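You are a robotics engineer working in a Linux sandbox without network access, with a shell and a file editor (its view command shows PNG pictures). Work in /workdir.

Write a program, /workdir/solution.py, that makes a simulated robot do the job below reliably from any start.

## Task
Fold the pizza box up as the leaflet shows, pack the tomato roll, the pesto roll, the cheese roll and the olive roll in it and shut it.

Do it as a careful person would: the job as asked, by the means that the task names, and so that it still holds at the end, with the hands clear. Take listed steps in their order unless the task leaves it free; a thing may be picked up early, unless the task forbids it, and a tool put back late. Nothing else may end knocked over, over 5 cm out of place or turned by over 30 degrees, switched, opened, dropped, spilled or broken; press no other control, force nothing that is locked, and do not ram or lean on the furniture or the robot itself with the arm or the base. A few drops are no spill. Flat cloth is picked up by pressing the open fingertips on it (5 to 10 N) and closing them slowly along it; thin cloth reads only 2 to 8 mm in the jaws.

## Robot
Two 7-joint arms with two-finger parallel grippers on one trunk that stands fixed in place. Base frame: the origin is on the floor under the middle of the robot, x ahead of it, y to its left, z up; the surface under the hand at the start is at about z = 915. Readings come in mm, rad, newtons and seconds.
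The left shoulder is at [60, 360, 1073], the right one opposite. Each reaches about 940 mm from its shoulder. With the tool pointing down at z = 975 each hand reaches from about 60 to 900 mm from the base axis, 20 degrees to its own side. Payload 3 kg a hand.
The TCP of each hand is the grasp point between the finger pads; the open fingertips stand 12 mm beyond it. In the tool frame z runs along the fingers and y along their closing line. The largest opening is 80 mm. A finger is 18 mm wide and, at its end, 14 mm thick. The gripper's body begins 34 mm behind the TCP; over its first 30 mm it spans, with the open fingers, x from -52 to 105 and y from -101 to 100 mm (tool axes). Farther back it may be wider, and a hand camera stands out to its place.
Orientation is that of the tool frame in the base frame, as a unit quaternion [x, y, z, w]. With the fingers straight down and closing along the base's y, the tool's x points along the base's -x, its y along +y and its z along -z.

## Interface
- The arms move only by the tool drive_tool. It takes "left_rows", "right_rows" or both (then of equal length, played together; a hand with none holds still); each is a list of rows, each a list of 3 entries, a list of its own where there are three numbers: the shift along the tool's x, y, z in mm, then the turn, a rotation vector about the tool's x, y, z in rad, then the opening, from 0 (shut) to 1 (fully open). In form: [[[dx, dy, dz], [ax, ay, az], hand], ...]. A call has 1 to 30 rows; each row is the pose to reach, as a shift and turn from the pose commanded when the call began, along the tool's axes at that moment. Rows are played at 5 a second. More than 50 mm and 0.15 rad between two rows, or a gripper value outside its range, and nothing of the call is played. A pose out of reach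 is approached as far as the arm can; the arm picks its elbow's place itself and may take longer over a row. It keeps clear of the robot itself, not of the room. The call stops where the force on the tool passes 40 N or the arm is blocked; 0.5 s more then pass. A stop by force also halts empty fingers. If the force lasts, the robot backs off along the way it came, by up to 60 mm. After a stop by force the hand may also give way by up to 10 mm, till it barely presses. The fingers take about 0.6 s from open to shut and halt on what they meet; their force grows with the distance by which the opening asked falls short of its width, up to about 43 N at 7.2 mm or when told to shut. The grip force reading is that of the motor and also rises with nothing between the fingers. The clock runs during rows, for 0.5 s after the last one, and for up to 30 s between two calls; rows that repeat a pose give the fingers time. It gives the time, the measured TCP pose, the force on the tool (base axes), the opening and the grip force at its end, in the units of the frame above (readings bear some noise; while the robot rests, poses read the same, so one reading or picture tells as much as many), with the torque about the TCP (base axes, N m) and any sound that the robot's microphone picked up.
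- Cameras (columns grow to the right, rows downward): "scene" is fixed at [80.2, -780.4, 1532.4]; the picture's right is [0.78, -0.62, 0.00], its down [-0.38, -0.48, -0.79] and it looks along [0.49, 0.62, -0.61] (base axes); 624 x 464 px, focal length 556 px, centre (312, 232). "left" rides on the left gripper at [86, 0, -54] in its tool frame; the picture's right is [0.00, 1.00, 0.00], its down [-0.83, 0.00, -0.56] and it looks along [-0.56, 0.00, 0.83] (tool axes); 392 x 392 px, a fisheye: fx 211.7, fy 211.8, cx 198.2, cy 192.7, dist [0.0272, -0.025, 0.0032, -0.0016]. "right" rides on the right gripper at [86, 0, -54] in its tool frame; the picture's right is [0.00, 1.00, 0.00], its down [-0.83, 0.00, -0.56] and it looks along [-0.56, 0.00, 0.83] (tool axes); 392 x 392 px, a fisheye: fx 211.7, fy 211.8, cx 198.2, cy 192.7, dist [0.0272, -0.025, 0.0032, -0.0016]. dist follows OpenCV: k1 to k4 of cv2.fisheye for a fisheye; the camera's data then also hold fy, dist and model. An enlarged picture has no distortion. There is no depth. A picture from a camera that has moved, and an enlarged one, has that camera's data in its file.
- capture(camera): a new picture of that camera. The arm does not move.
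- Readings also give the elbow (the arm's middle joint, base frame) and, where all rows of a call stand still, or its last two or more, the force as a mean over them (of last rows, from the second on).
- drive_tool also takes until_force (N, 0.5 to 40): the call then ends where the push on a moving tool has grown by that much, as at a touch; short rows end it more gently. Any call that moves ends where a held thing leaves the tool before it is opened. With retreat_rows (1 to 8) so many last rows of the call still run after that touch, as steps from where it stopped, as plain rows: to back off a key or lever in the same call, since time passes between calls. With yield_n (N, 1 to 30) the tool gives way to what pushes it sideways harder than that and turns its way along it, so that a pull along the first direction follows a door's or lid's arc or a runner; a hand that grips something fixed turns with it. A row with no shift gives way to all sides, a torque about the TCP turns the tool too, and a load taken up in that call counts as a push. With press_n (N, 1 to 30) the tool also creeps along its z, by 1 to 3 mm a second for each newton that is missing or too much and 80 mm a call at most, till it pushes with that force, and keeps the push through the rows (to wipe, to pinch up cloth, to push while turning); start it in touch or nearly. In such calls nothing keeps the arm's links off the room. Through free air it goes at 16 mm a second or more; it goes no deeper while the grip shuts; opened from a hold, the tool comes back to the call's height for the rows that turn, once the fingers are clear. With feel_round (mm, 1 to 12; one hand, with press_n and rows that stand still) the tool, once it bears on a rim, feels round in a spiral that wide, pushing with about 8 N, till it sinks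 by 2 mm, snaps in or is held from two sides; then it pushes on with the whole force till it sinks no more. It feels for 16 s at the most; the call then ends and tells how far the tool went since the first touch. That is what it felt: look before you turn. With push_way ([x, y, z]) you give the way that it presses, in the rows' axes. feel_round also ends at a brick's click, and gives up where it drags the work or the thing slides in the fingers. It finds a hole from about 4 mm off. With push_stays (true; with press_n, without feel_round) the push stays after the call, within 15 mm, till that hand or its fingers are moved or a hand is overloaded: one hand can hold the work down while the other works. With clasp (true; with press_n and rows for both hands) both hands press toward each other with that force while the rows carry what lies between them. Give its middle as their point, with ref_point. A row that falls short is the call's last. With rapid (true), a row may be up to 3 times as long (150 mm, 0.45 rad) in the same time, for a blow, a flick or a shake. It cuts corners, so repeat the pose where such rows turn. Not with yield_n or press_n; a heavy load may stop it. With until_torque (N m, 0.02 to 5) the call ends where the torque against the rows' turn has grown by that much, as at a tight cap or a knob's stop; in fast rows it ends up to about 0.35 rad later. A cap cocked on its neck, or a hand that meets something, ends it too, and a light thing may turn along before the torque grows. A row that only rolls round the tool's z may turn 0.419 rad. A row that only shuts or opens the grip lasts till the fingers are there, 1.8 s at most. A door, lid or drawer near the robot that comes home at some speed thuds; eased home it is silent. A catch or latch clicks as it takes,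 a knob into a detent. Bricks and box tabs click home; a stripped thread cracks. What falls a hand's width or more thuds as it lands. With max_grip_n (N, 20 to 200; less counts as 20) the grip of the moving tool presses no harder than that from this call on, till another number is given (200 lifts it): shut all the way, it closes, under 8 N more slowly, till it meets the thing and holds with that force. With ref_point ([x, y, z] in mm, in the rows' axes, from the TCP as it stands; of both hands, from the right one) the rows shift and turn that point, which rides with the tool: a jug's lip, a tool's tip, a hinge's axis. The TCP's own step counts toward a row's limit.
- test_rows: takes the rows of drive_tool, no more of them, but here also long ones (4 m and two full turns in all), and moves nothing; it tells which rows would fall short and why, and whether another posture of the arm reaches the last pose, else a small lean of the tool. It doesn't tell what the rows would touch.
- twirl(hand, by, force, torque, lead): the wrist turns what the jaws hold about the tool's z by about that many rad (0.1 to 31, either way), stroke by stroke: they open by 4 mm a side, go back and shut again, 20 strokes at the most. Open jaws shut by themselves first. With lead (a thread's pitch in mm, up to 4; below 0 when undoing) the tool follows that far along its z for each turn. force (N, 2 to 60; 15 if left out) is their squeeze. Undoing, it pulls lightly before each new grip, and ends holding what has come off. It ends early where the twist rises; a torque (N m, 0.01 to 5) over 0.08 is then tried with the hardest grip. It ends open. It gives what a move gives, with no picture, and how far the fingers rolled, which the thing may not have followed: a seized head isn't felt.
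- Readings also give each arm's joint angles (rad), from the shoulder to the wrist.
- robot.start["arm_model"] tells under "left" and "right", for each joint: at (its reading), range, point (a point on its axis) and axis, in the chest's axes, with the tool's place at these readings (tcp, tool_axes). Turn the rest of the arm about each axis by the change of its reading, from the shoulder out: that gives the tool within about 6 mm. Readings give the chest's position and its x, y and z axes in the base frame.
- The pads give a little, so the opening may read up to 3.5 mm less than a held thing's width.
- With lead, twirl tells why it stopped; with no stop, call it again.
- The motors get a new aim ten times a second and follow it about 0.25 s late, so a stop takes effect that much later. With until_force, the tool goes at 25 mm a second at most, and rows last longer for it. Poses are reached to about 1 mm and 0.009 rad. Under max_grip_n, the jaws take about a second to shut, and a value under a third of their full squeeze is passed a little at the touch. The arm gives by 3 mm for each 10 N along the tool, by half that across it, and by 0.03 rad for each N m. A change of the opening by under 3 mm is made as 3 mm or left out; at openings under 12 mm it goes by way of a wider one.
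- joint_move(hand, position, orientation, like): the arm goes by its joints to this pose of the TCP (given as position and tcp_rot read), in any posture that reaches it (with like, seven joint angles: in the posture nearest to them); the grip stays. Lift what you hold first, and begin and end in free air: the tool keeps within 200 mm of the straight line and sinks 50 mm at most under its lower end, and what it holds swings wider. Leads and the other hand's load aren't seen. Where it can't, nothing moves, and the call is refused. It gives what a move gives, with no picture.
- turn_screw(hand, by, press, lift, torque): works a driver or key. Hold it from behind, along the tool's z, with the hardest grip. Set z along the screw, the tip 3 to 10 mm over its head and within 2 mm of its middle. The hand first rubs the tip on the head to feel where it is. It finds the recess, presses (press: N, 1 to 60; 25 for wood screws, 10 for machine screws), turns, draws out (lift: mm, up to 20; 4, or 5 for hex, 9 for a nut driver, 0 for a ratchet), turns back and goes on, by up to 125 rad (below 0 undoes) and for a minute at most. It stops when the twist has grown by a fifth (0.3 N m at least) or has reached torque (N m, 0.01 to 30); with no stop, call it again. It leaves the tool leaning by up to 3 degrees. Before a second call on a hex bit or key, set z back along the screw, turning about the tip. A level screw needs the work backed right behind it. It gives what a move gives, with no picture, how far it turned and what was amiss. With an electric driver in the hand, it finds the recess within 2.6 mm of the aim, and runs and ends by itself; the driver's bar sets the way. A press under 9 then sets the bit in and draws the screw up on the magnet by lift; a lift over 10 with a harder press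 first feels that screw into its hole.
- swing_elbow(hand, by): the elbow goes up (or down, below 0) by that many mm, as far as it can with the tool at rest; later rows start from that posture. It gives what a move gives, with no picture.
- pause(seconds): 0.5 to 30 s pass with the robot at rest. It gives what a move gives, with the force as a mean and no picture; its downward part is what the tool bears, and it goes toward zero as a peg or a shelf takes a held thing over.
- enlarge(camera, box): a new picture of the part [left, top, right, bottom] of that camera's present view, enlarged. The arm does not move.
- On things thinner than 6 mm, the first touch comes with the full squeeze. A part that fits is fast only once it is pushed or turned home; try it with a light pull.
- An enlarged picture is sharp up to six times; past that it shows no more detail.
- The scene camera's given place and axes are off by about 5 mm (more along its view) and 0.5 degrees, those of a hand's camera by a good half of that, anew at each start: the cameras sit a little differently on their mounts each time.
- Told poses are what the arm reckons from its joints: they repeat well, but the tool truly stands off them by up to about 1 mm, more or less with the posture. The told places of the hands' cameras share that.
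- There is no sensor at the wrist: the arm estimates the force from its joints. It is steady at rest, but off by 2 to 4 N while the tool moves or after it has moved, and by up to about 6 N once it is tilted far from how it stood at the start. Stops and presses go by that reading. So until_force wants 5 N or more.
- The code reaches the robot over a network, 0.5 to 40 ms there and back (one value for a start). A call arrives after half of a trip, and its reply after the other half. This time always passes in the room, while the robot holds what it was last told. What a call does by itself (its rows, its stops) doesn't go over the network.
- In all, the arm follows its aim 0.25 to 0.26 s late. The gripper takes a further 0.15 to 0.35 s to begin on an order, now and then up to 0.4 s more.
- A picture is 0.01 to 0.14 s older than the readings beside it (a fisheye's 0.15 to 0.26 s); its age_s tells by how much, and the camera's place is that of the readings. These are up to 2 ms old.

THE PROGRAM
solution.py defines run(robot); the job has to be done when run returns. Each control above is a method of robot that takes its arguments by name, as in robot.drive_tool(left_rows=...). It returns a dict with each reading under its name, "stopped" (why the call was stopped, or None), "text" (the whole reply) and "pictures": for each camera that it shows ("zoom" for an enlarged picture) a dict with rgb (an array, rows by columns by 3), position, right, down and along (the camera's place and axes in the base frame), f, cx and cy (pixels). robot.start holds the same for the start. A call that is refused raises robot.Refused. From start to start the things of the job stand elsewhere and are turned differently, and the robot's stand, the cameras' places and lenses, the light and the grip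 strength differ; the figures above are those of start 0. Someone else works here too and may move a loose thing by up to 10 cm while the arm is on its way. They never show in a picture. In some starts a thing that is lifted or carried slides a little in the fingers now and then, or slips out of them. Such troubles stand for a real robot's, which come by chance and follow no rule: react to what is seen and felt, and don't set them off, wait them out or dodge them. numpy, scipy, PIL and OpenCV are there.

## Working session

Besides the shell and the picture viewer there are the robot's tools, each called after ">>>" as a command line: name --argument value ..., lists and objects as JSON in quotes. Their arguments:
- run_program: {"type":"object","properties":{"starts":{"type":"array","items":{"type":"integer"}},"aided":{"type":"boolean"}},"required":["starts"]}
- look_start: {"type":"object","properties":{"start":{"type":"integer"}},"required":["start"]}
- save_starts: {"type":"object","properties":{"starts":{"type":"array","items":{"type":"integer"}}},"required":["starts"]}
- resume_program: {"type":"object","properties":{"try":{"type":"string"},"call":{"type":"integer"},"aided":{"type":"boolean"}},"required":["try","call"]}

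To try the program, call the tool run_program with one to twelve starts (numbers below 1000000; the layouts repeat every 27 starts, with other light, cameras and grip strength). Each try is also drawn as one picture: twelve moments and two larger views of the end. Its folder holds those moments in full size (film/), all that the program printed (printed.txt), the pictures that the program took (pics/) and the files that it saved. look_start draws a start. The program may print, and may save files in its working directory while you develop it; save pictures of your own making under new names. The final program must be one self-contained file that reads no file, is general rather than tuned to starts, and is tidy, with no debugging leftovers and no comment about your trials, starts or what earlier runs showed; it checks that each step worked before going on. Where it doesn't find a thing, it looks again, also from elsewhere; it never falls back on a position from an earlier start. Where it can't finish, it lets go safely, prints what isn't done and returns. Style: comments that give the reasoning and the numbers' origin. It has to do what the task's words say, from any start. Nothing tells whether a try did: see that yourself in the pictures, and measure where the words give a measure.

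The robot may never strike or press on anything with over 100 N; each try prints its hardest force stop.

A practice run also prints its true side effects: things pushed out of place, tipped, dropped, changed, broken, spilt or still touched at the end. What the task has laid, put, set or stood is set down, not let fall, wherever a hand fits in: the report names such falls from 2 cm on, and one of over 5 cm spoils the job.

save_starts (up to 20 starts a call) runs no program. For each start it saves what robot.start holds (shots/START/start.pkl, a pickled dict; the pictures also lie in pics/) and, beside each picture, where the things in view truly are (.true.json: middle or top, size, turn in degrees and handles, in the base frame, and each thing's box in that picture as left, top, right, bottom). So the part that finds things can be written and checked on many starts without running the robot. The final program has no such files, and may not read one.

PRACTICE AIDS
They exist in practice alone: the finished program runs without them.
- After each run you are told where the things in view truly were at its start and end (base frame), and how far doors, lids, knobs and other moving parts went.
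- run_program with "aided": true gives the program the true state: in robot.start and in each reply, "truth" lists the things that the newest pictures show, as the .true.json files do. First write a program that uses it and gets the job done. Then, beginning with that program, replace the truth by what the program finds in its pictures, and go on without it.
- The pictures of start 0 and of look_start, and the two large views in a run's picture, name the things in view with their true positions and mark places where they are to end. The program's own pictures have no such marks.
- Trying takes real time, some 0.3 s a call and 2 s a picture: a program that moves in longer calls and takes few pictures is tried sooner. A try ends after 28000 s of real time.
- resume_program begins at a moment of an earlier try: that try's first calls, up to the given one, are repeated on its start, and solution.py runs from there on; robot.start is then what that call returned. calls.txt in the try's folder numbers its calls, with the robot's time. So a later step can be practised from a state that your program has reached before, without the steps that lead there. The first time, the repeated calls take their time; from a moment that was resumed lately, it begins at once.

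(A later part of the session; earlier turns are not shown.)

```bash
cd /workdir && sed -n 1,400p src/e_job.py
```

```text
# ----------------------------------------------------------------------- poses at the box

NEAR_CREASE = np.array([SIDE, 0, MID])
FAR_CREASE = np.array([-SIDE, 0, MID])
FRONT_CREASE = np.array([0, -END, MID])
BACK_CREASE = np.array([0, END, MID])
BALANCE = 60.0    # v of the flat blank's centre of weight


def side_grip(hand, angle, v, slant, gap, depth=24):
    """The near side, which stands at `angle`, held by its faces `depth` mm from its crease.
    The slant, in the side's own plane, keeps the wrist away from the other hand."""
    u, z = NEAR_CREASE[::2] + depth * ray(angle)
    heading = -90 if hand == "left" else 90
    return Pose([u, v, z], turn(Y, 90 - angle) @ turn(X, slant) @ down(heading), gap)


def far_side_push(angle):
    """Shut fingers behind the far side: first under its edge, then, from upright on, on its face."""
    out, z = NEAR_CREASE[::2] + (47.5 if angle < 90 else 36) * ray(angle) + MID * ray(angle - 90)
    return Pose([-out - HALF, -15, z - 11 * (angle < 90)], down(180), 0)


def ear_axes(s, t, angle):
    """The outer face's normal and the direction of an ear on an upright side."""
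    cos, sin = ray(angle)
    return np.array([s * cos, t * sin, 0]), np.array([-s * sin, t * cos, 0])


def far_ear_push(t, angle, side_angle, off=0):
    """One pad of the open hand on a far ear, low down: pushed high up, the ear would lever the
    side over and jam its own corner on the floor.  The hand turns with it up to 90 degrees."""
    height, heading = 8 + 7 * ray(min(angle, 90))[1], min(angle, 90)
    normal, along = ear_axes(FAR, t, angle)
    root = np.array([-SIDE - height / np.tan(np.radians(side_angle)), t * EAR, height])
    pad = root + 36 * along + (MID + HALF * ray(angle - heading)[1] + off) * normal
    closing = ear_axes(FAR, t, heading)[0]
    lean = turn(np.cross(Z, closing), 9 * (1 - heading / 90))
    return Pose(pad - OPEN / 2 * lean @ closing, lean @ down(90 - t * heading), OPEN)


def near_ear_push(t, angle, side_angle, off=0):
    """The same for a near ear, by the edge of the shut fingers, which leaves the holding hand room."""
    heading = min(angle, 100)
    normal, along = ear_axes(NEAR, t, angle)
    root = np.array([SIDE + 30 / np.tan(np.radians(side_angle)), t * EAR,
                     12 + 7 * ray(min(angle, 90))[1]])
    tip = root + 38 * along + (MID + ray(angle - heading) @ [HALF, 18] + off) * normal
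    return Pose(tip, down(t * heading) @ turn(Y, -9), 0)


def frontward(angle):
    """(v, z) direction of a panel that has been folded up from the front by `angle`."""
    return ray(angle) * [-1, 1]


def inner_wall_point(bend, distance):
    """(v, z) on the inner wall's outer face, with the front wall upright and the two creases
    above it bent by `bend` together."""
    return (FRONT_CREASE[1:] + WALL * frontward(90) + WALL_TOP * frontward(90 + bend / 2)
            + distance * frontward(90 + bend) + MID * frontward(bend))


FRONT_U = 30.0    # the left hand works the front wall this far off its middle, to spare reach


def front_finger(point, gap, behind):
    """The left hand upright, with the point `behind` the pad of its lid-side finger at (v, z)."""
    return Pose([FRONT_U, point[0] - gap / 2 - behind, point[1]], down(), gap)


def front_grip(gap, z=20):
    """Astride the finished front wall, which is 9 mm thick."""
    return Pose([FRONT_U, -88.5, z], down(), gap)


WALL_PUSH = Pose([0, -86, 58], down(), 0)    # 5 mm over the front wall


def hook(out, crease, inner, outer):
    """The open hand astride a crease of the lid that lies `crease` mm along the way `out`.
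    `inner` is where the back corner of one fingertip is, on the lid, and `outer` where the pad's
    corner of the other is, both as (out from the crease, z).  The pads stand proud of the
    fingers, so that the outer one's upper ledge can take an edge along."""
    inner, outer = np.array(inner, float), np.array(outer, float)
    across = unit(outer - inner)
    gap = np.linalg.norm(outer - inner) - FINGER
    distance, z = outer - across * gap / 2
    middle, heading = (240 * Y, -90) if out[0] else (0 * Y, 0)    # of a wing's straight part
    roll = turn(np.cross(out, Z), np.degrees(np.arctan2(across[1], across[0])))
    return Pose(middle + out * (crease + distance) + z * Z, roll @ down(heading), min(OPEN, gap))


def hook_on(name, inner, outer):
    return hook(*PANELS[name][1:3], inner, outer)


# The hook's two corners, from under a flat wing to where that is bent to 156 degrees.
HOOK_STROKE = [((-67.5, 4), outer) for outer in
               ((25, 4), (16.5, 10), (6.5, 16), (-3.5, 22), (-13.5, 24), (-21.5, 20), (-25.5, 16))]


def hook_approach(name, angle):
    """The hook's way down, on which its inner finger takes the lid along from that angle."""
    end = hook_on(name, (-47, 39), (43, 8))
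    radius = np.linalg.norm((end.tip - BACK_CREASE)[1:])
    way = [Pose(np.r_[end.tip[0], BACK_CREASE[1:] + radius * ray(a + 8)],
                turn(X, min(15, a / 2)) @ end.axes, OPEN) for a in span(angle, 15, 10)]
    return [way[0].shifted(z=45), *way, end]


def hook_reach(name, angle):
    way = hook_approach(name, angle)
    return [way[0], way[-1], hook_on(name, *HOOK_STROKE[0]), hook_on(name, *HOOK_STROKE[-2])]


def lid_end_hook(angle):
    """The outer pad's ledge under the flap's end, with the back wall and lid raised by `angle`."""
    across = ray(np.interp(angle, [0, 20, 45, 97], [-19, 0, 0, -42]))
    edge = (BACK_CREASE[1:] + np.interp(angle, [45, 97], [248, 240]) * ray(angle)
            + MID * ray(angle - 90))
    outer = edge - np.interp(angle, [55, 80], [18, 0]) * across[::-1] * [-1, 1]
    return hook(Y, 0, outer - (OPEN + FINGER) * across, outer)


def edges_on(point, lean):
    """Both open fingertips side by side, with their lid-side edges (for a lean to the front)
    or their front edges (for a negative one) at (v, z)."""
    return Pose(np.r_[0, point] - np.sign(lean) * HALF * np.r_[0, ray(lean)],
                turn(X, lean) @ down(90), OPEN)


def behind_lid(angle):
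    """Fingertips behind the lid's end, where it rises at `angle` in line with the back wall."""
    return edges_on(BACK_CREASE[1:] + (WALL + LID) * ray(angle) + MID * ray(angle - 90)
                    - 18 * ray(max(angle, 60)), -30)


def on_lid(wall_angle, slope, distance):
    """(v, z) on the lid's outer face; `slope` is 0 for a shut lid and 90 for an upright one."""
    return (BACK_CREASE[1:] + WALL * ray(wall_angle) + distance * frontward(slope)
            + MID * frontward(slope + 90))


def in_file(point, lean=30, behind=0):
    """The open fingers one behind the other, leaning back, with the point `behind` the front
    finger's pad at (v, z)."""
    return Pose(np.r_[0, point + (OPEN / 2 + behind) * ray(-lean)], turn(X, -lean) @ down(), OPEN)


def lid_pinch(slope):
    """The front finger on the lid, with the other's pad behind the back wall."""
    return in_file(np.array([END + MID, 32.4]) + OPEN * frontward(13 + slope), 13 + slope)


def front_stop():
    """The left fingertips against the front wall, so that the box can't slide off."""
    return edges_on((-END - MID, 46), 60)


PLACES = 33.0 * np.array([(FAR, BACK), (NEAR, BACK), (FAR, FRONT), (NEAR, FRONT)])


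def at_roll(place, z, heading, gap=64):
    return Pose(np.r_[place, z], down(heading), gap)


# ------------------------------------------------------------------------------- the job

class Job:
    def __init__(self, robot):
        self.robot, self.arms = robot, Arms(robot)
        self.cameras = {hand: Camera.of(robot.start["pictures"][hand]) for hand in SHOULDERS}
        self.box = None        # the box's frame
        self.angles = {}       # its creases, as far as they are known
        self.counter = None    # a frame on the counter's edge
        self.room = {}         # v in that frame where the free counter ends, at FRONT and BACK
        self.holder = None     # the hand that holds the box

    def move(self, **orders):
        return self.arms.move(self.box, **orders)

    def at(self, hand):
        return self.arms.pose(hand, self.box)

    # -- looking

    def picture(self, hand):
        return View(self.robot.capture(camera=hand)["pictures"][hand], self.cameras[hand])

    def overlook(self, hand, u, v, height=270, heading=0):
        """A pose with the camera over (u, v), from where it sees 18 degrees back and 48 ahead,
        or as near to that as the arm reaches."""
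        pose = Pose(np.array([u, v, height]) - down(heading) @ CAMERA, down(heading), OPEN)
        while stretch(hand, self.box, pose) > STRETCH[1] - 5:
            pose = pose.shifted(*10 * unit(self.box.from_room(SHOULDERS[hand]) - pose.tip)[:2])
        return pose

    def look(self, hand, pose):
        """A picture from there, once the arm has settled: pictures are a quarter second old."""
        self.move(**{hand: [pose]}, hold=2)
        self.arms.settle(hand)
        return self.picture(hand)

    def fit(self, view, free=(), anywhere=False):
        """Take the box's place from a view, if it shows it well; search if it has moved."""
        def good(fit):
            return fit.share > 0.5 and fit.doubt < 2.5

        fit = fit_box([view], self.box, self.angles, free)
        if anywhere or fit.share < 0.75:
            reach, yaws = (320, span(-176, 180, 4)) if anywhere else (120, span(-32, 32, 4))
            guess = search_box(view, self.box, self.angles, reach, yaws)
            fit = max(fit, fit_box([view], guess, self.angles, free), key=lambda f: f.share)
        self.last_fit = fit
        if good(fit):
            self.box, self.angles = fit.frame, fit.angles
        return good(fit)

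    def locate(self, hand, u, v, height=270, heading=0, free=()):
        """Find the box from above (u, v), or else from a little higher or farther out."""
        for du, dz in (0, 0), (-30, 40), (60, 20):
            view = self.look(hand, self.overlook(hand, u + du, v, height + dz, heading))
            if self.fit(view, free):
                return view
        raise Trouble("the box doesn't show in the shape and place that it should have")

    def gauge(self, view, name, first, last):
        return gauge_crease(view, self.box, self.angles, name, span(first, last, 3))

    def calibrate(self, hand, viewpoints):
        """The camera sits some 3 mm off its told place, which is more than the folds allow.
        Views of the flat blank with the hand turned between them tell the two apart."""
        for _ in range(3):
            views = [self.locate(hand, *viewpoint) for viewpoint in viewpoints]
            fit = fit_box(views, self.box, {}, calibrate=True)
            self.last_fit = fit
            if fit.share > 0.8 and np.all(np.abs(fit.mount) < 5 * MOUNT_ERROR):
                self.cameras[hand].mount[:], self.box = fit.mount, fit.frame
                return views
        raise Trouble(f"the {hand} camera's views of the blank don't agree")

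    def survey(self):
        """Find the blank, the counter's edge and how much of the counter is free along it."""
        self.box = Frame(*self.arms.aim["right"].tip[:2], 180).moved(-80, 0)
        pictures = self.robot.start["pictures"]
        if not any(self.fit(View(pictures[h], self.cameras[h]), anywhere=True)
                   for h in ("right", "left")):
            for u, v in (120, 0), (120, 200), (0, 100), (120, -150):
                if self.fit(self.look("right", self.overlook("right", u, v, 320)), anywhere=True):
                    break
            else:
                raise Trouble("no flat pizza box is to be seen")
        if abs(wrap(self.box.yaw - 180)) > 60:
            raise Trouble("the blank doesn't lie with its lid to the right")
        self.calibrate("right", [(70, 30, 280, -10), (0, 170, 280, 80), (90, 130, 280, 0)])
        for u in 130, 220, 310, 60:
            self.counter = find_counter(self.look("right", self.overlook("right", u, 60)), self.box)
            if self.counter:
                return
        raise Trouble("the counter's edge isn't to be seen")

    def measure_room(self, view, way):
        start = self.counter.from_room(self.box.to_room([0, 365 if way == BACK else -207, 0]))[1]
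        self.room[way] = free_run(view, self.counter, start, way)

    # -- moving the box about

    def place(self, depth, along):
        """The box square to the counter's edge, its middle `depth` behind it."""
        return self.counter.moved(-depth, along)

    def best_place(self, front, back, left=(), right=(), depths=(60, 270)):
        """Where along the counter the box has `front` and `back` mm free either side of its
        middle and the hands reach these poses; of such places, the one nearest to the present
        one that has the near wall just on the counter."""
        here = self.counter.from_room(self.box.to_room([0, 0, 0]))[1]
        first = self.room[FRONT] + front
        places = [(depth, along) for depth in span(*depths, 10)
                  for along in span(first, max(first, self.room[BACK] - back), 8)]
        return self.place(*min(places, key=lambda p: abs(p[0] - 90) + 0.7 * abs(p[1] - here) + 20 * (
            strain("left", self.place(*p), left) + strain("right", self.place(*p), right))))

    def slide_to(self, place):
        """The holding hand slides the box there, unless that is no way at all."""
        if np.hypot(place.x - self.box.x, place.y - self.box.y) < 9:
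            return False
        grip, self.box = self.at(self.holder), place
        self.move(**{self.holder: [grip]}, step=20, swing=0.05)
        return True

    def grasp(self, hand, pose, thickness):
        """Shut the fingers and check that card of that thickness is between them."""
        for _ in range(2):
            self.move(**{hand: [pose.opened(0)]}, hold=3, may_stop=GAVE_WAY)
            width = self.arms.width(hand)
            if thickness - 2 < width < thickness + 2.5:
                self.holder = hand
                return
            self.move(**{hand: [pose.opened(width + 10)]}, hold=1)
        raise Trouble(f"the {hand} hand has shut to {width} mm on the box, not to {thickness}")

    def drag_blank(self, u, v):
        """Press on the base and draw it along by (u, v) in the counter's axes.  The fingers
        creep by a third, which is allowed for up to 25 mm."""
        way = self.box.axes.T @ self.counter.axes @ [u, v, 0]
        way *= 1 + min(0.4, 25 / np.linalg.norm(way))
        press = Pose(np.array([0, 20, 4]) - 0.2 * way, down(), OPEN)
        self.move(right=[press.shifted(z=50), press.shifted(z=7)], step=30)
        self.move(right=[press], step=3)
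        self.move(right=[press], hold=4, press_n=10, push_stays=True)
        self.move(right=[press.shifted(*way)], step=10, press_n=10)
        self.move(right=[press.shifted(*way).shifted(z=50)])

    def square_blank(self, skew):
        """A pressed blank won't turn, so two fingertips push back the end that is nearer the
        robot.  It then turns about a point on the other side of its centre of weight, at
        158 mm (its radius of gyration) squared over the push's arm."""
        edge, v, gap = (WING + FLAP, 240, 56) if skew < 0 else (134, -78, 66)
        pivot = np.array([0, BALANCE - 158 ** 2 / (v - BALANCE), 0])
        push = Pose([edge + HALF, v, 0.7], down(), gap)
        self.move(right=[push.shifted(10, z=60), push.shifted(10, z=10)], step=30)
        self.move(right=[push.shifted(10)], step=3)
        self.move(right=[push.turned(Z, -a, pivot) for a in span(0, skew, 2)], step=7)
        end = push.turned(Z, -skew, pivot)
        self.move(right=[end.shifted(5, z=3), end.shifted(5, z=60)], step=30)
        self.box = self.box.moved(0, pivot[1], -skew).moved(0, -pivot[1])

    def bring_to_edge(self):
        """A flat card can't be pinched off the counter, so its near side has to overhang."""
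        along = self.counter.from_room(self.box.to_room([0, BALANCE, 0]))[1]
        for _ in range(12):
            view = self.locate("right", 70, 110)
            if self.counter.from_room(view.place()[0])[0] < 5:    # else the counter's front shows
                self.counter = find_counter(view, self.box) or self.counter
            skew = wrap(self.box.yaw - self.counter.yaw)
            square = abs(skew) < 3.5
            # The crease is to be 10 mm out where the left hand grips it; a skew blank stays
            # farther in till it is turned.
            point, depth = (-65, SIDE - 10) if square else (BALANCE, SIDE - 10 + 1.2 * abs(skew))
            u, v, _ = self.counter.from_room(self.box.to_room([0, point, 0]))
            u, v = -depth - u, along + point - BALANCE - v
            if np.hypot(u, v / 2) > (6 if square else 45):
                self.drag_blank(u, v)
                self.box = Frame(*(self.box[:2] + (self.counter.axes @ [u, v, 0])[:2]), self.box.yaw)
            elif not square:
                self.square_blank(skew)
            else:
                return
        raise Trouble("the blank hasn't come to the counter's edge")

    # -- the sides and their ears

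    def take_near_side(self):
        self.measure_room(self.look("right", self.overlook("right", 30, 350)), BACK)
        views = self.calibrate("left", [(70, -90, 250, 15), (20, -170, 250, -70)])
        self.measure_room(views[0], FRONT)
        # Square to the edge, the left forearm would have to be where the trunk is.
        slant = np.clip((-60 - self.box.y) / 6, 0, 28)
        grip = side_grip("left", 0, -65, slant, 28)
        self.move(left=[Pose([180, -200, 200], side_grip("left", 45, 0, slant, 0).axes, 28),
                        grip.shifted(56)])
        self.locate("right", 70, 130)
        # The right hand holds the far side down, so that the closing fingers can't shove it.
        press = Pose([-100, 95, 6], turn(X, -18) @ down(180), 0)
        self.move(right=[Pose([-40, 110, 150], down(90), 0), press.shifted(z=50), press.shifted(z=9)])
        self.move(right=[press], step=4)
        self.move(right=[press], hold=3, press_n=20, push_stays=True)
        self.move(left=[grip], step=15)
        self.grasp("left", grip, 2 * MID)

    def start_far_side(self):
        """Lift the base to 50 degrees against the pressed far side, which then keeps about 27:
        enough for a fingertip to get under it."""
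        grip = self.at("left")

        def lifted(angle, side_angle):
            return grip.turned(-Y, side_angle - angle, NEAR_CREASE).turned(-Y, angle, FAR_CREASE)

        self.move(left=[lifted(a, a) for a in span(5, 50, 5)], step=20, hold=10)
        self.move(left=[lifted(a, max(a, 12)) for a in span(40, 0, 10)], step=30, hold=3)
        self.move(right=[self.at("right").shifted(z=55), Pose([-40, 110, 170], down(90), OPEN)])
        self.angles.update({("side", NEAR): 12, ("side", FAR): 25, ("wing", FAR): 10})
        view = self.locate("right", 20, 150, 230, 20, free=[("side", FAR)])
        self.gauge(view, ("side", FAR), 0, 50)

    def fold_far_side(self):
        """To 146 degrees, from which it springs back to a little over 80."""
        self.slide_to(self.best_place(214, 365, right=[far_ear_push(FRONT, 0, 84, 16)],
                                      depths=(40, SIDE - 10)))
        start = far_side_push(20).shifted(-10)
        self.move(right=[Pose([-60, 60, 150], down(100), 0), start.shifted(z=80)])
        self.move(right=[start], step=20)
        self.move(right=[far_side_push(a) for a in [*span(20, 60, 6), 68, 76, *span(85, 146, 9)]],
                  step=8, hold=20)
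        self.move(right=[far_side_push(a) for a in (120, 100, 85, 70)]
                  + [Pose([-125, -15, 90], down(180), 0), Pose([-60, 60, 170], down(100), OPEN)],
                  step=25)
        self.angles["side", FAR] = 82
        view = self.locate("right", -20, 110, 220, 50, free=[("side", FAR)])
```

```bash
cd /workdir && sed -n 400,770p src/e_job.py
```

```text
        view = self.locate("right", -20, 110, 220, 50, free=[("side", FAR)])
        self.gauge(view, ("side", FAR), 40, 110)

    def fold_ear(self, hand, s, t):
        """To 127 degrees, from which it springs back to about 70."""
        push, side_angle = far_ear_push if s == FAR else near_ear_push, self.angles["side", s]
        start, end = push(t, 0, side_angle, off=16), push(t, 55, side_angle)
        self.move(**{hand: [start.shifted(z=90), start]})
        self.move(**{hand: [push(t, a, side_angle) for a in span(0, 127.5, 7.5)]},
                  step=14, swing=0.14, hold=12)
        self.move(**{hand: [push(t, a, side_angle) for a in span(113, 55, 14.5)]
                     + [end.shifted(z=80)]}, step=30, swing=0.14)
        self.angles["ear", s, t] = 70

    def fold_far_ears(self):
        for t in FRONT, BACK:
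            self.fold_ear("right", FAR, t)
        view = self.locate("right", 0, 100, 220, 30)
        for t in FRONT, BACK:
            self.gauge(view, ("ear", FAR, t), 0, 110)

    def set_near_side(self, *angles, **orders):
        """The holding hand takes the near side through these angles."""
        grip, now = self.at(self.holder), self.angles["side", NEAR]
        self.move(**{self.holder: [grip.turned(-Y, a - now, NEAR_CREASE) for a in angles]}, **orders)
        self.angles["side", NEAR] = angles[-1]

    def fold_near_side(self):
        self.move(right=[self.overlook("right", 30, 260, 230)])
        self.set_near_side(26, 40, 53, 66, step=25)
        self.slide_to(self.best_place(
            214, 365, left=[near_ear_push(FRONT, a, 80) for a in (0, 70, 127)],
            right=[side_grip("right", 80, 58, -25, 0), side_grip("right", 80, -45, -5, 0),
                   near_ear_push(BACK, 0, 80, 16)]))
        self.set_near_side(78, 89, 100, step=25, hold=8)
        self.set_near_side(90, 80)
        self.locate("right", 70, 170, 230)
        self.fold_ear("right", NEAR, BACK)
        view = self.locate("right", 90, 170, 220)
        self.gauge(view, ("ear", NEAR, BACK), 0, 110)

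    def let_go_of_near_side(self):
        """Open wide: the side springs out by 20 degrees and would take the box along."""
        hand, self.holder = self.holder, None
        grip = self.at(hand).opened(56)
        self.move(**{hand: [grip]}, hold=3)
        self.move(**{hand: [grip.shifted(*-50 * grip.axes[:, 2])]})
        self.angles["side", NEAR] = 60

    def hold_near_side(self, v, slant):
        """The right hand's shutting fingers stand the side up at 80 degrees again."""
        grip = side_grip("right", 80, v, slant, 56)
        self.move(right=[grip.shifted(*-60 * grip.axes[:, 2])])
        low = grip.shifted(z=-5)
        self.move(right=[low], step=20)
        self.move(right=[low.opened(gap) for gap in span(44, 14, 6)])
        self.grasp("right", low, 2 * MID)
        self.move(right=[grip.opened(0).shifted(z=3)])    # the side, in rising, has lifted the pads
        self.angles["side", NEAR] = 80

    def look_at_front(self, free=()):
        return self.locate("left", 50, -170, 230, -30, free)

    def fold_last_ear(self):
        self.let_go_of_near_side()
        self.look_at_front([("side", NEAR)])
        self.hold_near_side(58, -25)
        self.look_at_front()
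        self.fold_ear("left", NEAR, FRONT)
        view = self.look_at_front()
        for s in NEAR, FAR:
            self.gauge(view, ("ear", s, FRONT), 0, 110)

    # -- the front wall

    def start_front_wall(self):
        """Stand the box on its front wall at 55 degrees; that then keeps about 26.  The pads
        bear only 0.35 N m, so for this the side is held near the front."""
        self.move(left=[self.overlook("left", 100, -480, 300, -60)])
        self.let_go_of_near_side()
        self.hold_near_side(-45, -5)
        grip = self.at("right")
        way = [grip.turned(X, a, FRONT_CREASE).shifted(z=min(1, a / 20)) for a in span(0, 55, 5)]
        self.move(right=way, hold=10)
        self.move(right=way[::-1], step=30)
        self.let_go_of_near_side()
        self.hold_near_side(58, -25)
        self.angles["front"] = 26
        self.look_at_front(["front"])

    def roll_over(self):
        """Raise the front wall, bend the inner wall over the ears and pinch it down."""
        self.slide_to(self.best_place(150, 365, left=[front_grip(0, 80), WALL_PUSH.shifted(z=17)],
                                      right=[side_grip("right", 80, 58, -25, 0)]))
        self.look_at_front(["front"])
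        gap = 50

        def raising(angle):    # steered by its end, the wall can't overshoot and sweep the ears in
            v, z = FRONT_CREASE[1:] + (WALL + WALL_TOP + INNER) * frontward(angle) - [MID, 11]
            return front_finger((v, max(z, 28)), gap, FINGER)

        def pinching(bend, distance):    # the other finger comes up to the front wall meanwhile
            v, z = inner_wall_point(bend, distance)
            return front_finger((v, z), v + END + 2 + max(0, 120 - bend) / 5, 0)

        start = raising(self.angles["front"]).shifted(v=-14)
        self.move(left=[start.shifted(z=80), start])
        self.move(left=[raising(a) for a in span(self.angles["front"], 74, 6)], step=12)
        self.set_near_side(90)
        self.move(left=[raising(a) for a in (80, 86, 90)], step=12, hold=3)
        self.move(left=[front_finger(inner_wall_point(b, 37 + max(0, b - 60) / 3), gap, FINGER)
                        for b in span(10, 90, 10)], step=8, hold=1)
        way = [pinching(b, np.interp(b, [90, 120, 152], [32, 33, 38])) for b in span(96, 152, 8)]
        # The tabs drag over the base before they snap through, so the hand eases up meanwhile.
        z = way[-1].tip[2]
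        way += [front_grip(gap, z + 0.6 * i).shifted(v=max(0, gap - 10) / 2)
                for i, gap in enumerate((22, 19, 16, 13, 0), 1)]
        for pose in way:
            self.move(left=[pose], hold=1, may_stop=GAVE_WAY)
        self.grasp("left", front_grip(0, z - 1), 3 * 2 * MID)
        self.angles.update({"front": 90, "top": 81, "inner": 99, ("side", NEAR): 89,
                            ("side", FAR): 89, ("ear", NEAR, FRONT): 90, ("ear", FAR, FRONT): 90})

    def seat_tabs(self):
        """A push on the wall's top clicks both tabs home in their slots."""
        top = WALL_PUSH
        self.holder = "right"
        self.move(left=[self.at("left").opened(32)], hold=2)
        self.move(left=[front_grip(32, 70), top.shifted(z=12)], hold=1)
        self.move(left=[top], step=10, hold=2)
        self.move(left=[top.shifted(z=-14)], step=5, until_force=12, may_stop=TOUCHED)
        self.clicked = "click" in self.arms.reading["text"]
        self.move(left=[top.shifted(z=17)])

    def hold_front_wall(self):
        self.move(left=[front_grip(32, 75)], hold=2)
        self.move(left=[front_grip(32)], step=20)
        self.grasp("left", front_grip(0), 3 * 2 * MID)
        grip = self.at("right").opened(40)
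        self.move(right=[grip], hold=3)
        self.move(right=[grip.shifted(z=70)])

    # -- the back wall and the lid

    def pinch_back_ear(self, s):
        """The back wall can't sweep in an ear that stands at 70 degrees: it would lift it by its
        corner.  Pinched against its side, to 152 degrees, the ear keeps a right angle."""
        def astride(u, v, gap, z=12):    # leaning away from the other wrist
            return Pose([s * u, v, z], down(90 - 17.5 * s) @ turn(Y, -10), gap)

        self.move(right=[astride(74, 122, 46, 80), astride(74, 122, 46)], step=30)
        self.move(right=[astride(74, 65, 46)], step=8)
        self.move(right=[astride(76, 63, 36)] * 3 + [astride(77.5, 61.5, 28)] * 3
                  + [astride(78, 61, 22)], hold=20)
        self.move(right=[astride(74, 65, 46)], hold=2)
        self.move(right=[astride(74, 115, 46), astride(74, 115, 46, 80)], step=20)
        self.angles["ear", s, BACK] = 89

    def pinch_back_ears(self):
        self.slide_to(self.best_place(118, 480, left=[front_grip(0)], right=hook_reach(("wing", FAR), 55),
                                      depths=(60, 170)))
        self.locate("right", 60, 200, 250, 30)
        for s in NEAR, FAR:
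            self.pinch_back_ear(s)
        view = self.locate("right", 60, 200, 250, 30)
        for s in NEAR, FAR:
            self.gauge(view, ("ear", s, BACK), 30, 130)

    def tipped(self, *angles):
        """The left hand's grip with the box tipped onto its front crease, which lifts the lid's end."""
        return [self.level_grip.turned(X, a, FRONT_CREASE - MID * (Y + Z)) for a in angles]

    def raise_back_wall(self):
        self.level_grip = self.at("left")
        start = hook(Y, LID_END + FLAP, (-83, 39), (7, 8))
        self.move(left=self.tipped(8), right=[start.shifted(z=120)], step=30)
        self.move(right=[start], step=25)
        self.move(right=[lid_end_hook(6)], step=8)
        self.move(left=self.tipped(7, 5, 3, 1, 0), right=[lid_end_hook(a) for a in span(9, 21, 3)])
        self.move(right=[lid_end_hook(a) for a in (26, 32, 38, *span(45, 97, 6.5))], hold=12)
        self.move(right=[lid_end_hook(a) for a in span(91, 45, 6.6)] + [lid_end_hook(45).shifted(z=70)])
        self.angles["back"] = 48
        self.locate("right", 120, 200, 340, 0, free=["back"])

    def fold_on_lid(self, name, stroke):
        """One finger presses the lid flat; the other takes the panel's edge up on its pad's ledge
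        and, closing, bends it through that much of the hook's stroke."""
        start = max(25, self.angles["back"] + 7)
        if self.slide_to(self.best_place(118, 480, left=[front_grip(0)], right=hook_reach(name, start),
                                         depths=(60, 170 if name == ("wing", FAR) else 250))):
            self.locate("right", 70, 240, 260, 20)
        self.level_grip = self.at("left")
        way = hook_approach(name, start)
        self.move(left=self.tipped(10), right=way[:2])
        self.move(right=way[1:], step=25)
        self.move(right=[hook_on(name, (-65, 39), (25, 8))], step=6)
        self.move(left=self.tipped(0), hold=1)
        flat = hook_on(name, *HOOK_STROKE[0])
        self.move(right=[hook_on(name, (-67, 28), (25, 6)), hook_on(name, (-67.5, 16), (25, 5)),
                         hook_on(name, (-67.5, 8), (25, 4)), flat], step=5)
        press = dict(press_n=20, push_stays=True)
        self.move(right=[flat], hold=5, **press)
        # The jaws only make steps of 3 mm or more, so they get a new order every other row.
        corners = np.array([outer for _, outer in HOOK_STROKE])
        way = [hook_on(name, HOOK_STROKE[0][0], [np.interp(t, range(len(corners)), c) for c in corners.T])
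               for t in np.linspace(0, stroke, 2 * int(2.5 * stroke) + 1)]

        def stairs(poses):
            return [pose.opened(poses[i | 1].gap) for i, pose in enumerate(poses)]

        self.move(right=stairs(way[1:]), **press)
        self.move(right=way[-1:], hold=14, **press)
        self.move(right=stairs(way[-2:-14:-1]), **press)
        # Opened while they still press, the fingers would jam on the lid.
        off = way[-13].shifted(z=16)
        self.move(right=[off], step=8, hold=1)
        off = off.shifted(*4 * (PANELS[name][1] + Z)).opened(min(OPEN, off.gap + 24))
        self.move(right=[off] + [off.turned(X, a, BACK_CREASE)._replace(axes=turn(X, a / 2) @ off.axes)
                                 for a in (10, 20)], step=30)
        self.angles.update({"back": 0, name: 56 if name == "flap" else 90})
        view = self.locate("right", 70, 240, 260, 20)
        self.gauge(view, name, 10, 130)

    def fold_lid(self):
        self.fold_on_lid(("wing", FAR), 6)
        self.fold_on_lid(("wing", NEAR), 6)
        self.fold_on_lid("flap", 2.8)

    def raise_lid(self):
        """Pressing the lid flat has undone the back wall's fold; this makes it good."""
        self.level_grip = self.at("left")
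        start = behind_lid(21).shifted(v=35, z=-5)
        self.move(left=self.tipped(15), right=[start.shifted(z=90), start], step=30)
        self.move(right=[behind_lid(21)], step=10)
        self.move(left=self.tipped(0), hold=1)
        self.move(right=[behind_lid(a) for a in span(27, 98.5, 6.5)], hold=12)
        end = behind_lid(45)
        self.move(right=[behind_lid(a) for a in span(91, 45, 6.6)]
                  + [end.shifted(v=30), end.shifted(v=60, z=100)])
        self.angles["back"] = 35
        self.locate("right", 120, 200, 340, 0, free=["back"])

    # -- the rolls

    def set_box_down(self):
        self.slide_to(self.best_place(
            118, 440, left=[front_stop()] + [at_roll(place, 10, 0) for place in PLACES],
            right=[behind_lid(21), behind_lid(80), lid_pinch(11)], depths=(60, 160)))
        self.move(left=[self.at("left").opened(32)], hold=2)
        self.move(left=[self.at("left").shifted(z=90)])
        self.holder = None
        self.locate("right", 120, 150, 340, 0, free=["back"])
        self.rest("right")

    def rest(self, hand):
        """Out of the other hand's way."""
        self.move(**{hand: [self.overlook(hand, 150, 420 if hand == "right" else -520, 330)]})

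    def rolls_outside(self):
        """The rolls that lie outside the box, in its frame."""
        tin = self.box.from_room(self.counter.to_room([-120, self.room[FRONT] - 100, 0]))
        view = self.look("left", self.overlook("left", tin[0] + 70, tin[1], 280))
        return find_rolls(view, self.box.to_room(tin), 170)

    def pack(self):
        rolls = self.rolls_outside()
        if len(rolls) < 4:
            raise Trouble("rolls")
        rolls = rolls[:4]
        _, order = linear_sum_assignment([[np.linalg.norm(r.hue - hue) for r in rolls]
                                          for hue in FILLINGS.values()])
        spots = [self.box.from_room([*rolls[i].place, TABLE])[:2] for i in order]

        def effort(hand, spot, place):
            return (hand == "right") + strain(hand, self.box, [at_roll(spot, 11, 0), at_roll(place, 11, 0)])

        _, places = linear_sum_assignment([[min(effort(h, spot, place) for h in SHOULDERS)
                                            for place in PLACES] for spot in spots])
        last = "left"
        for spot, place in zip(spots, PLACES[places]):
            hand = min(SHOULDERS, key=lambda h: effort(h, spot, place))
            if hand != last:
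                self.rest(last)
            last = hand
            self.pack_roll(hand, spot, place)
        if last == "right":
            self.rest(last)

    def pack_roll(self, hand, spot, place):
        heading = -45 * np.sign(place[0] * place[1])
        self.move(**{hand: [at_roll(spot, 160, heading)]})
        view = self.look(hand, at_roll(spot, 80, heading))
        found = find_rolls(view, self.box.to_room([*spot, 0]), 20)
        if not found:
            raise Trouble("roll gone")
        spot = self.box.from_room([*found[0].place, TABLE])[:2]
        self.last_roll = found[0]
        self.move(**{hand: [at_roll(spot, 45, heading), at_roll(spot, 11, heading)]}, step=20)
        self.move(**{hand: [at_roll(spot, 11, heading, 43.5)]}, hold=5, may_stop=GAVE_WAY)
        self.move(**{hand: [at_roll(spot, 68, heading, 43.5), at_roll(place, 68, heading, 43.5)]}, step=30)
        self.move(**{hand: [at_roll(place, 30, heading, 43.5)]}, step=20)
        self.move(**{hand: [at_roll(place, 10, heading, 43.5)]}, step=6)
        self.move(**{hand: [at_roll(place, 10, heading, 59)]}, hold=3)
        self.move(**{hand: [at_roll(place, 85, heading, 59)]})
        view = self.look(hand, at_roll(place, 120, heading))
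        found = find_rolls(view, self.box.to_room([*place, 0]), 20)
        self.last_roll = found[0] if found else None

    # -- shutting

    def shut(self):
        self.rest("left")
        self.locate("right", 120, 150, 340, 0, free=["back"])
        start = behind_lid(21).shifted(v=25)
        self.move(right=[start.shifted(v=30, z=140), start])
        self.move(left=[Pose([0, -130, 150], turn(X, 30) @ down(45), OPEN), edges_on((-115, 100), 60),
                        edges_on((-110, 46), 60)])
        self.move(left=[front_stop()], step=8)
        self.move(right=[behind_lid(a) for a in span(21, 79.5, 6.5)], step=25)

        def low(wall_angle, slope):
            return edges_on(on_lid(wall_angle, slope, 70), -40)

        self.move(right=[edges_on((131, 176), -40), low(80, 100), low(90, 90)], step=15)
        self.move(right=[low(90, slope) for slope in span(83, 38, 7.5)], step=10, hold=12)
        self.move(right=[low(90, slope) for slope in span(45, 90, 15)]
                  + [low(70, 110), low(70, 110).shifted(v=110)], step=20)

        def pushing(wall_angle, slope, distance):
            return in_file(on_lid(wall_angle, slope, distance), behind=FINGER)

        def sinking(slope):
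            rise = np.tan(np.radians(slope))
            return in_file(np.array([26.7, 51 + 64.8 * rise + max(0, 13 * rise - 7.5)]))

        way = [pushing(a, 155 - a, 64) for a in span(45, 90, 7.5)]
        self.move(right=[way[0].shifted(v=70), way[0]])
        self.move(right=way, step=15)
        self.move(right=[pushing(90, slope, 70) for slope in span(59, 41, 6)] + [sinking(35)], step=8)
        self.move(right=[sinking(slope) for slope in (29, 23, 19)] + [lid_pinch(17)], step=5)

        def on_flap(slope, angle):
            return edges_on(on_lid(90, slope, LID) - MID * frontward(slope + 90)
                            + 15 * frontward(angle - 90) + MID * frontward(angle), 45)

        self.move(left=[edges_on((-118, 48), 60), edges_on((-118, 95), 50), edges_on((-98, 100), 45)],
                  step=25)
        self.move(left=[on_flap(17, a) for a in span(58, -5, 7)], step=3, hold=1)
        slopes = span(16, 10.6, 0.9)
        self.move(left=[on_flap(slope, -5) for slope in slopes],
                  right=[lid_pinch(slope) for slope in slopes], hold=1)
        self.move(left=[on_flap(10.6, -5).shifted(v=-20, z=2)], step=5)
        self.move(left=[edges_on(point, 55) for point in ((-105, 115), (-62, 115), (-62, 104))], step=20)
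        self.move(left=[edges_on((-62, 63), 55)], step=5, until_force=14, may_stop=TOUCHED, hold=10)
        off = lid_pinch(11).shifted(v=15, z=5)
        self.move(left=[edges_on((-62, 90), 55), edges_on((-150, 200), 55)], right=[off, off.shifted(z=200)])
        self.angles.update({"back": 90, "lid": 90, "flap": 90})
        self.locate("right", 70, 60, 260, 0)


STEPS = ["survey", "bring_to_edge", "take_near_side", "start_far_side", "fold_far_side", "fold_far_ears",
         "fold_near_side", "fold_last_ear", "start_front_wall", "roll_over", "seat_tabs", "hold_front_wall",
         "pinch_back_ears", "raise_back_wall", "fold_lid", "raise_lid", "set_box_down", "pack", "shut"]


def run(robot):
    job = Job(robot)
    for step in STEPS:
        getattr(job, step)()
```

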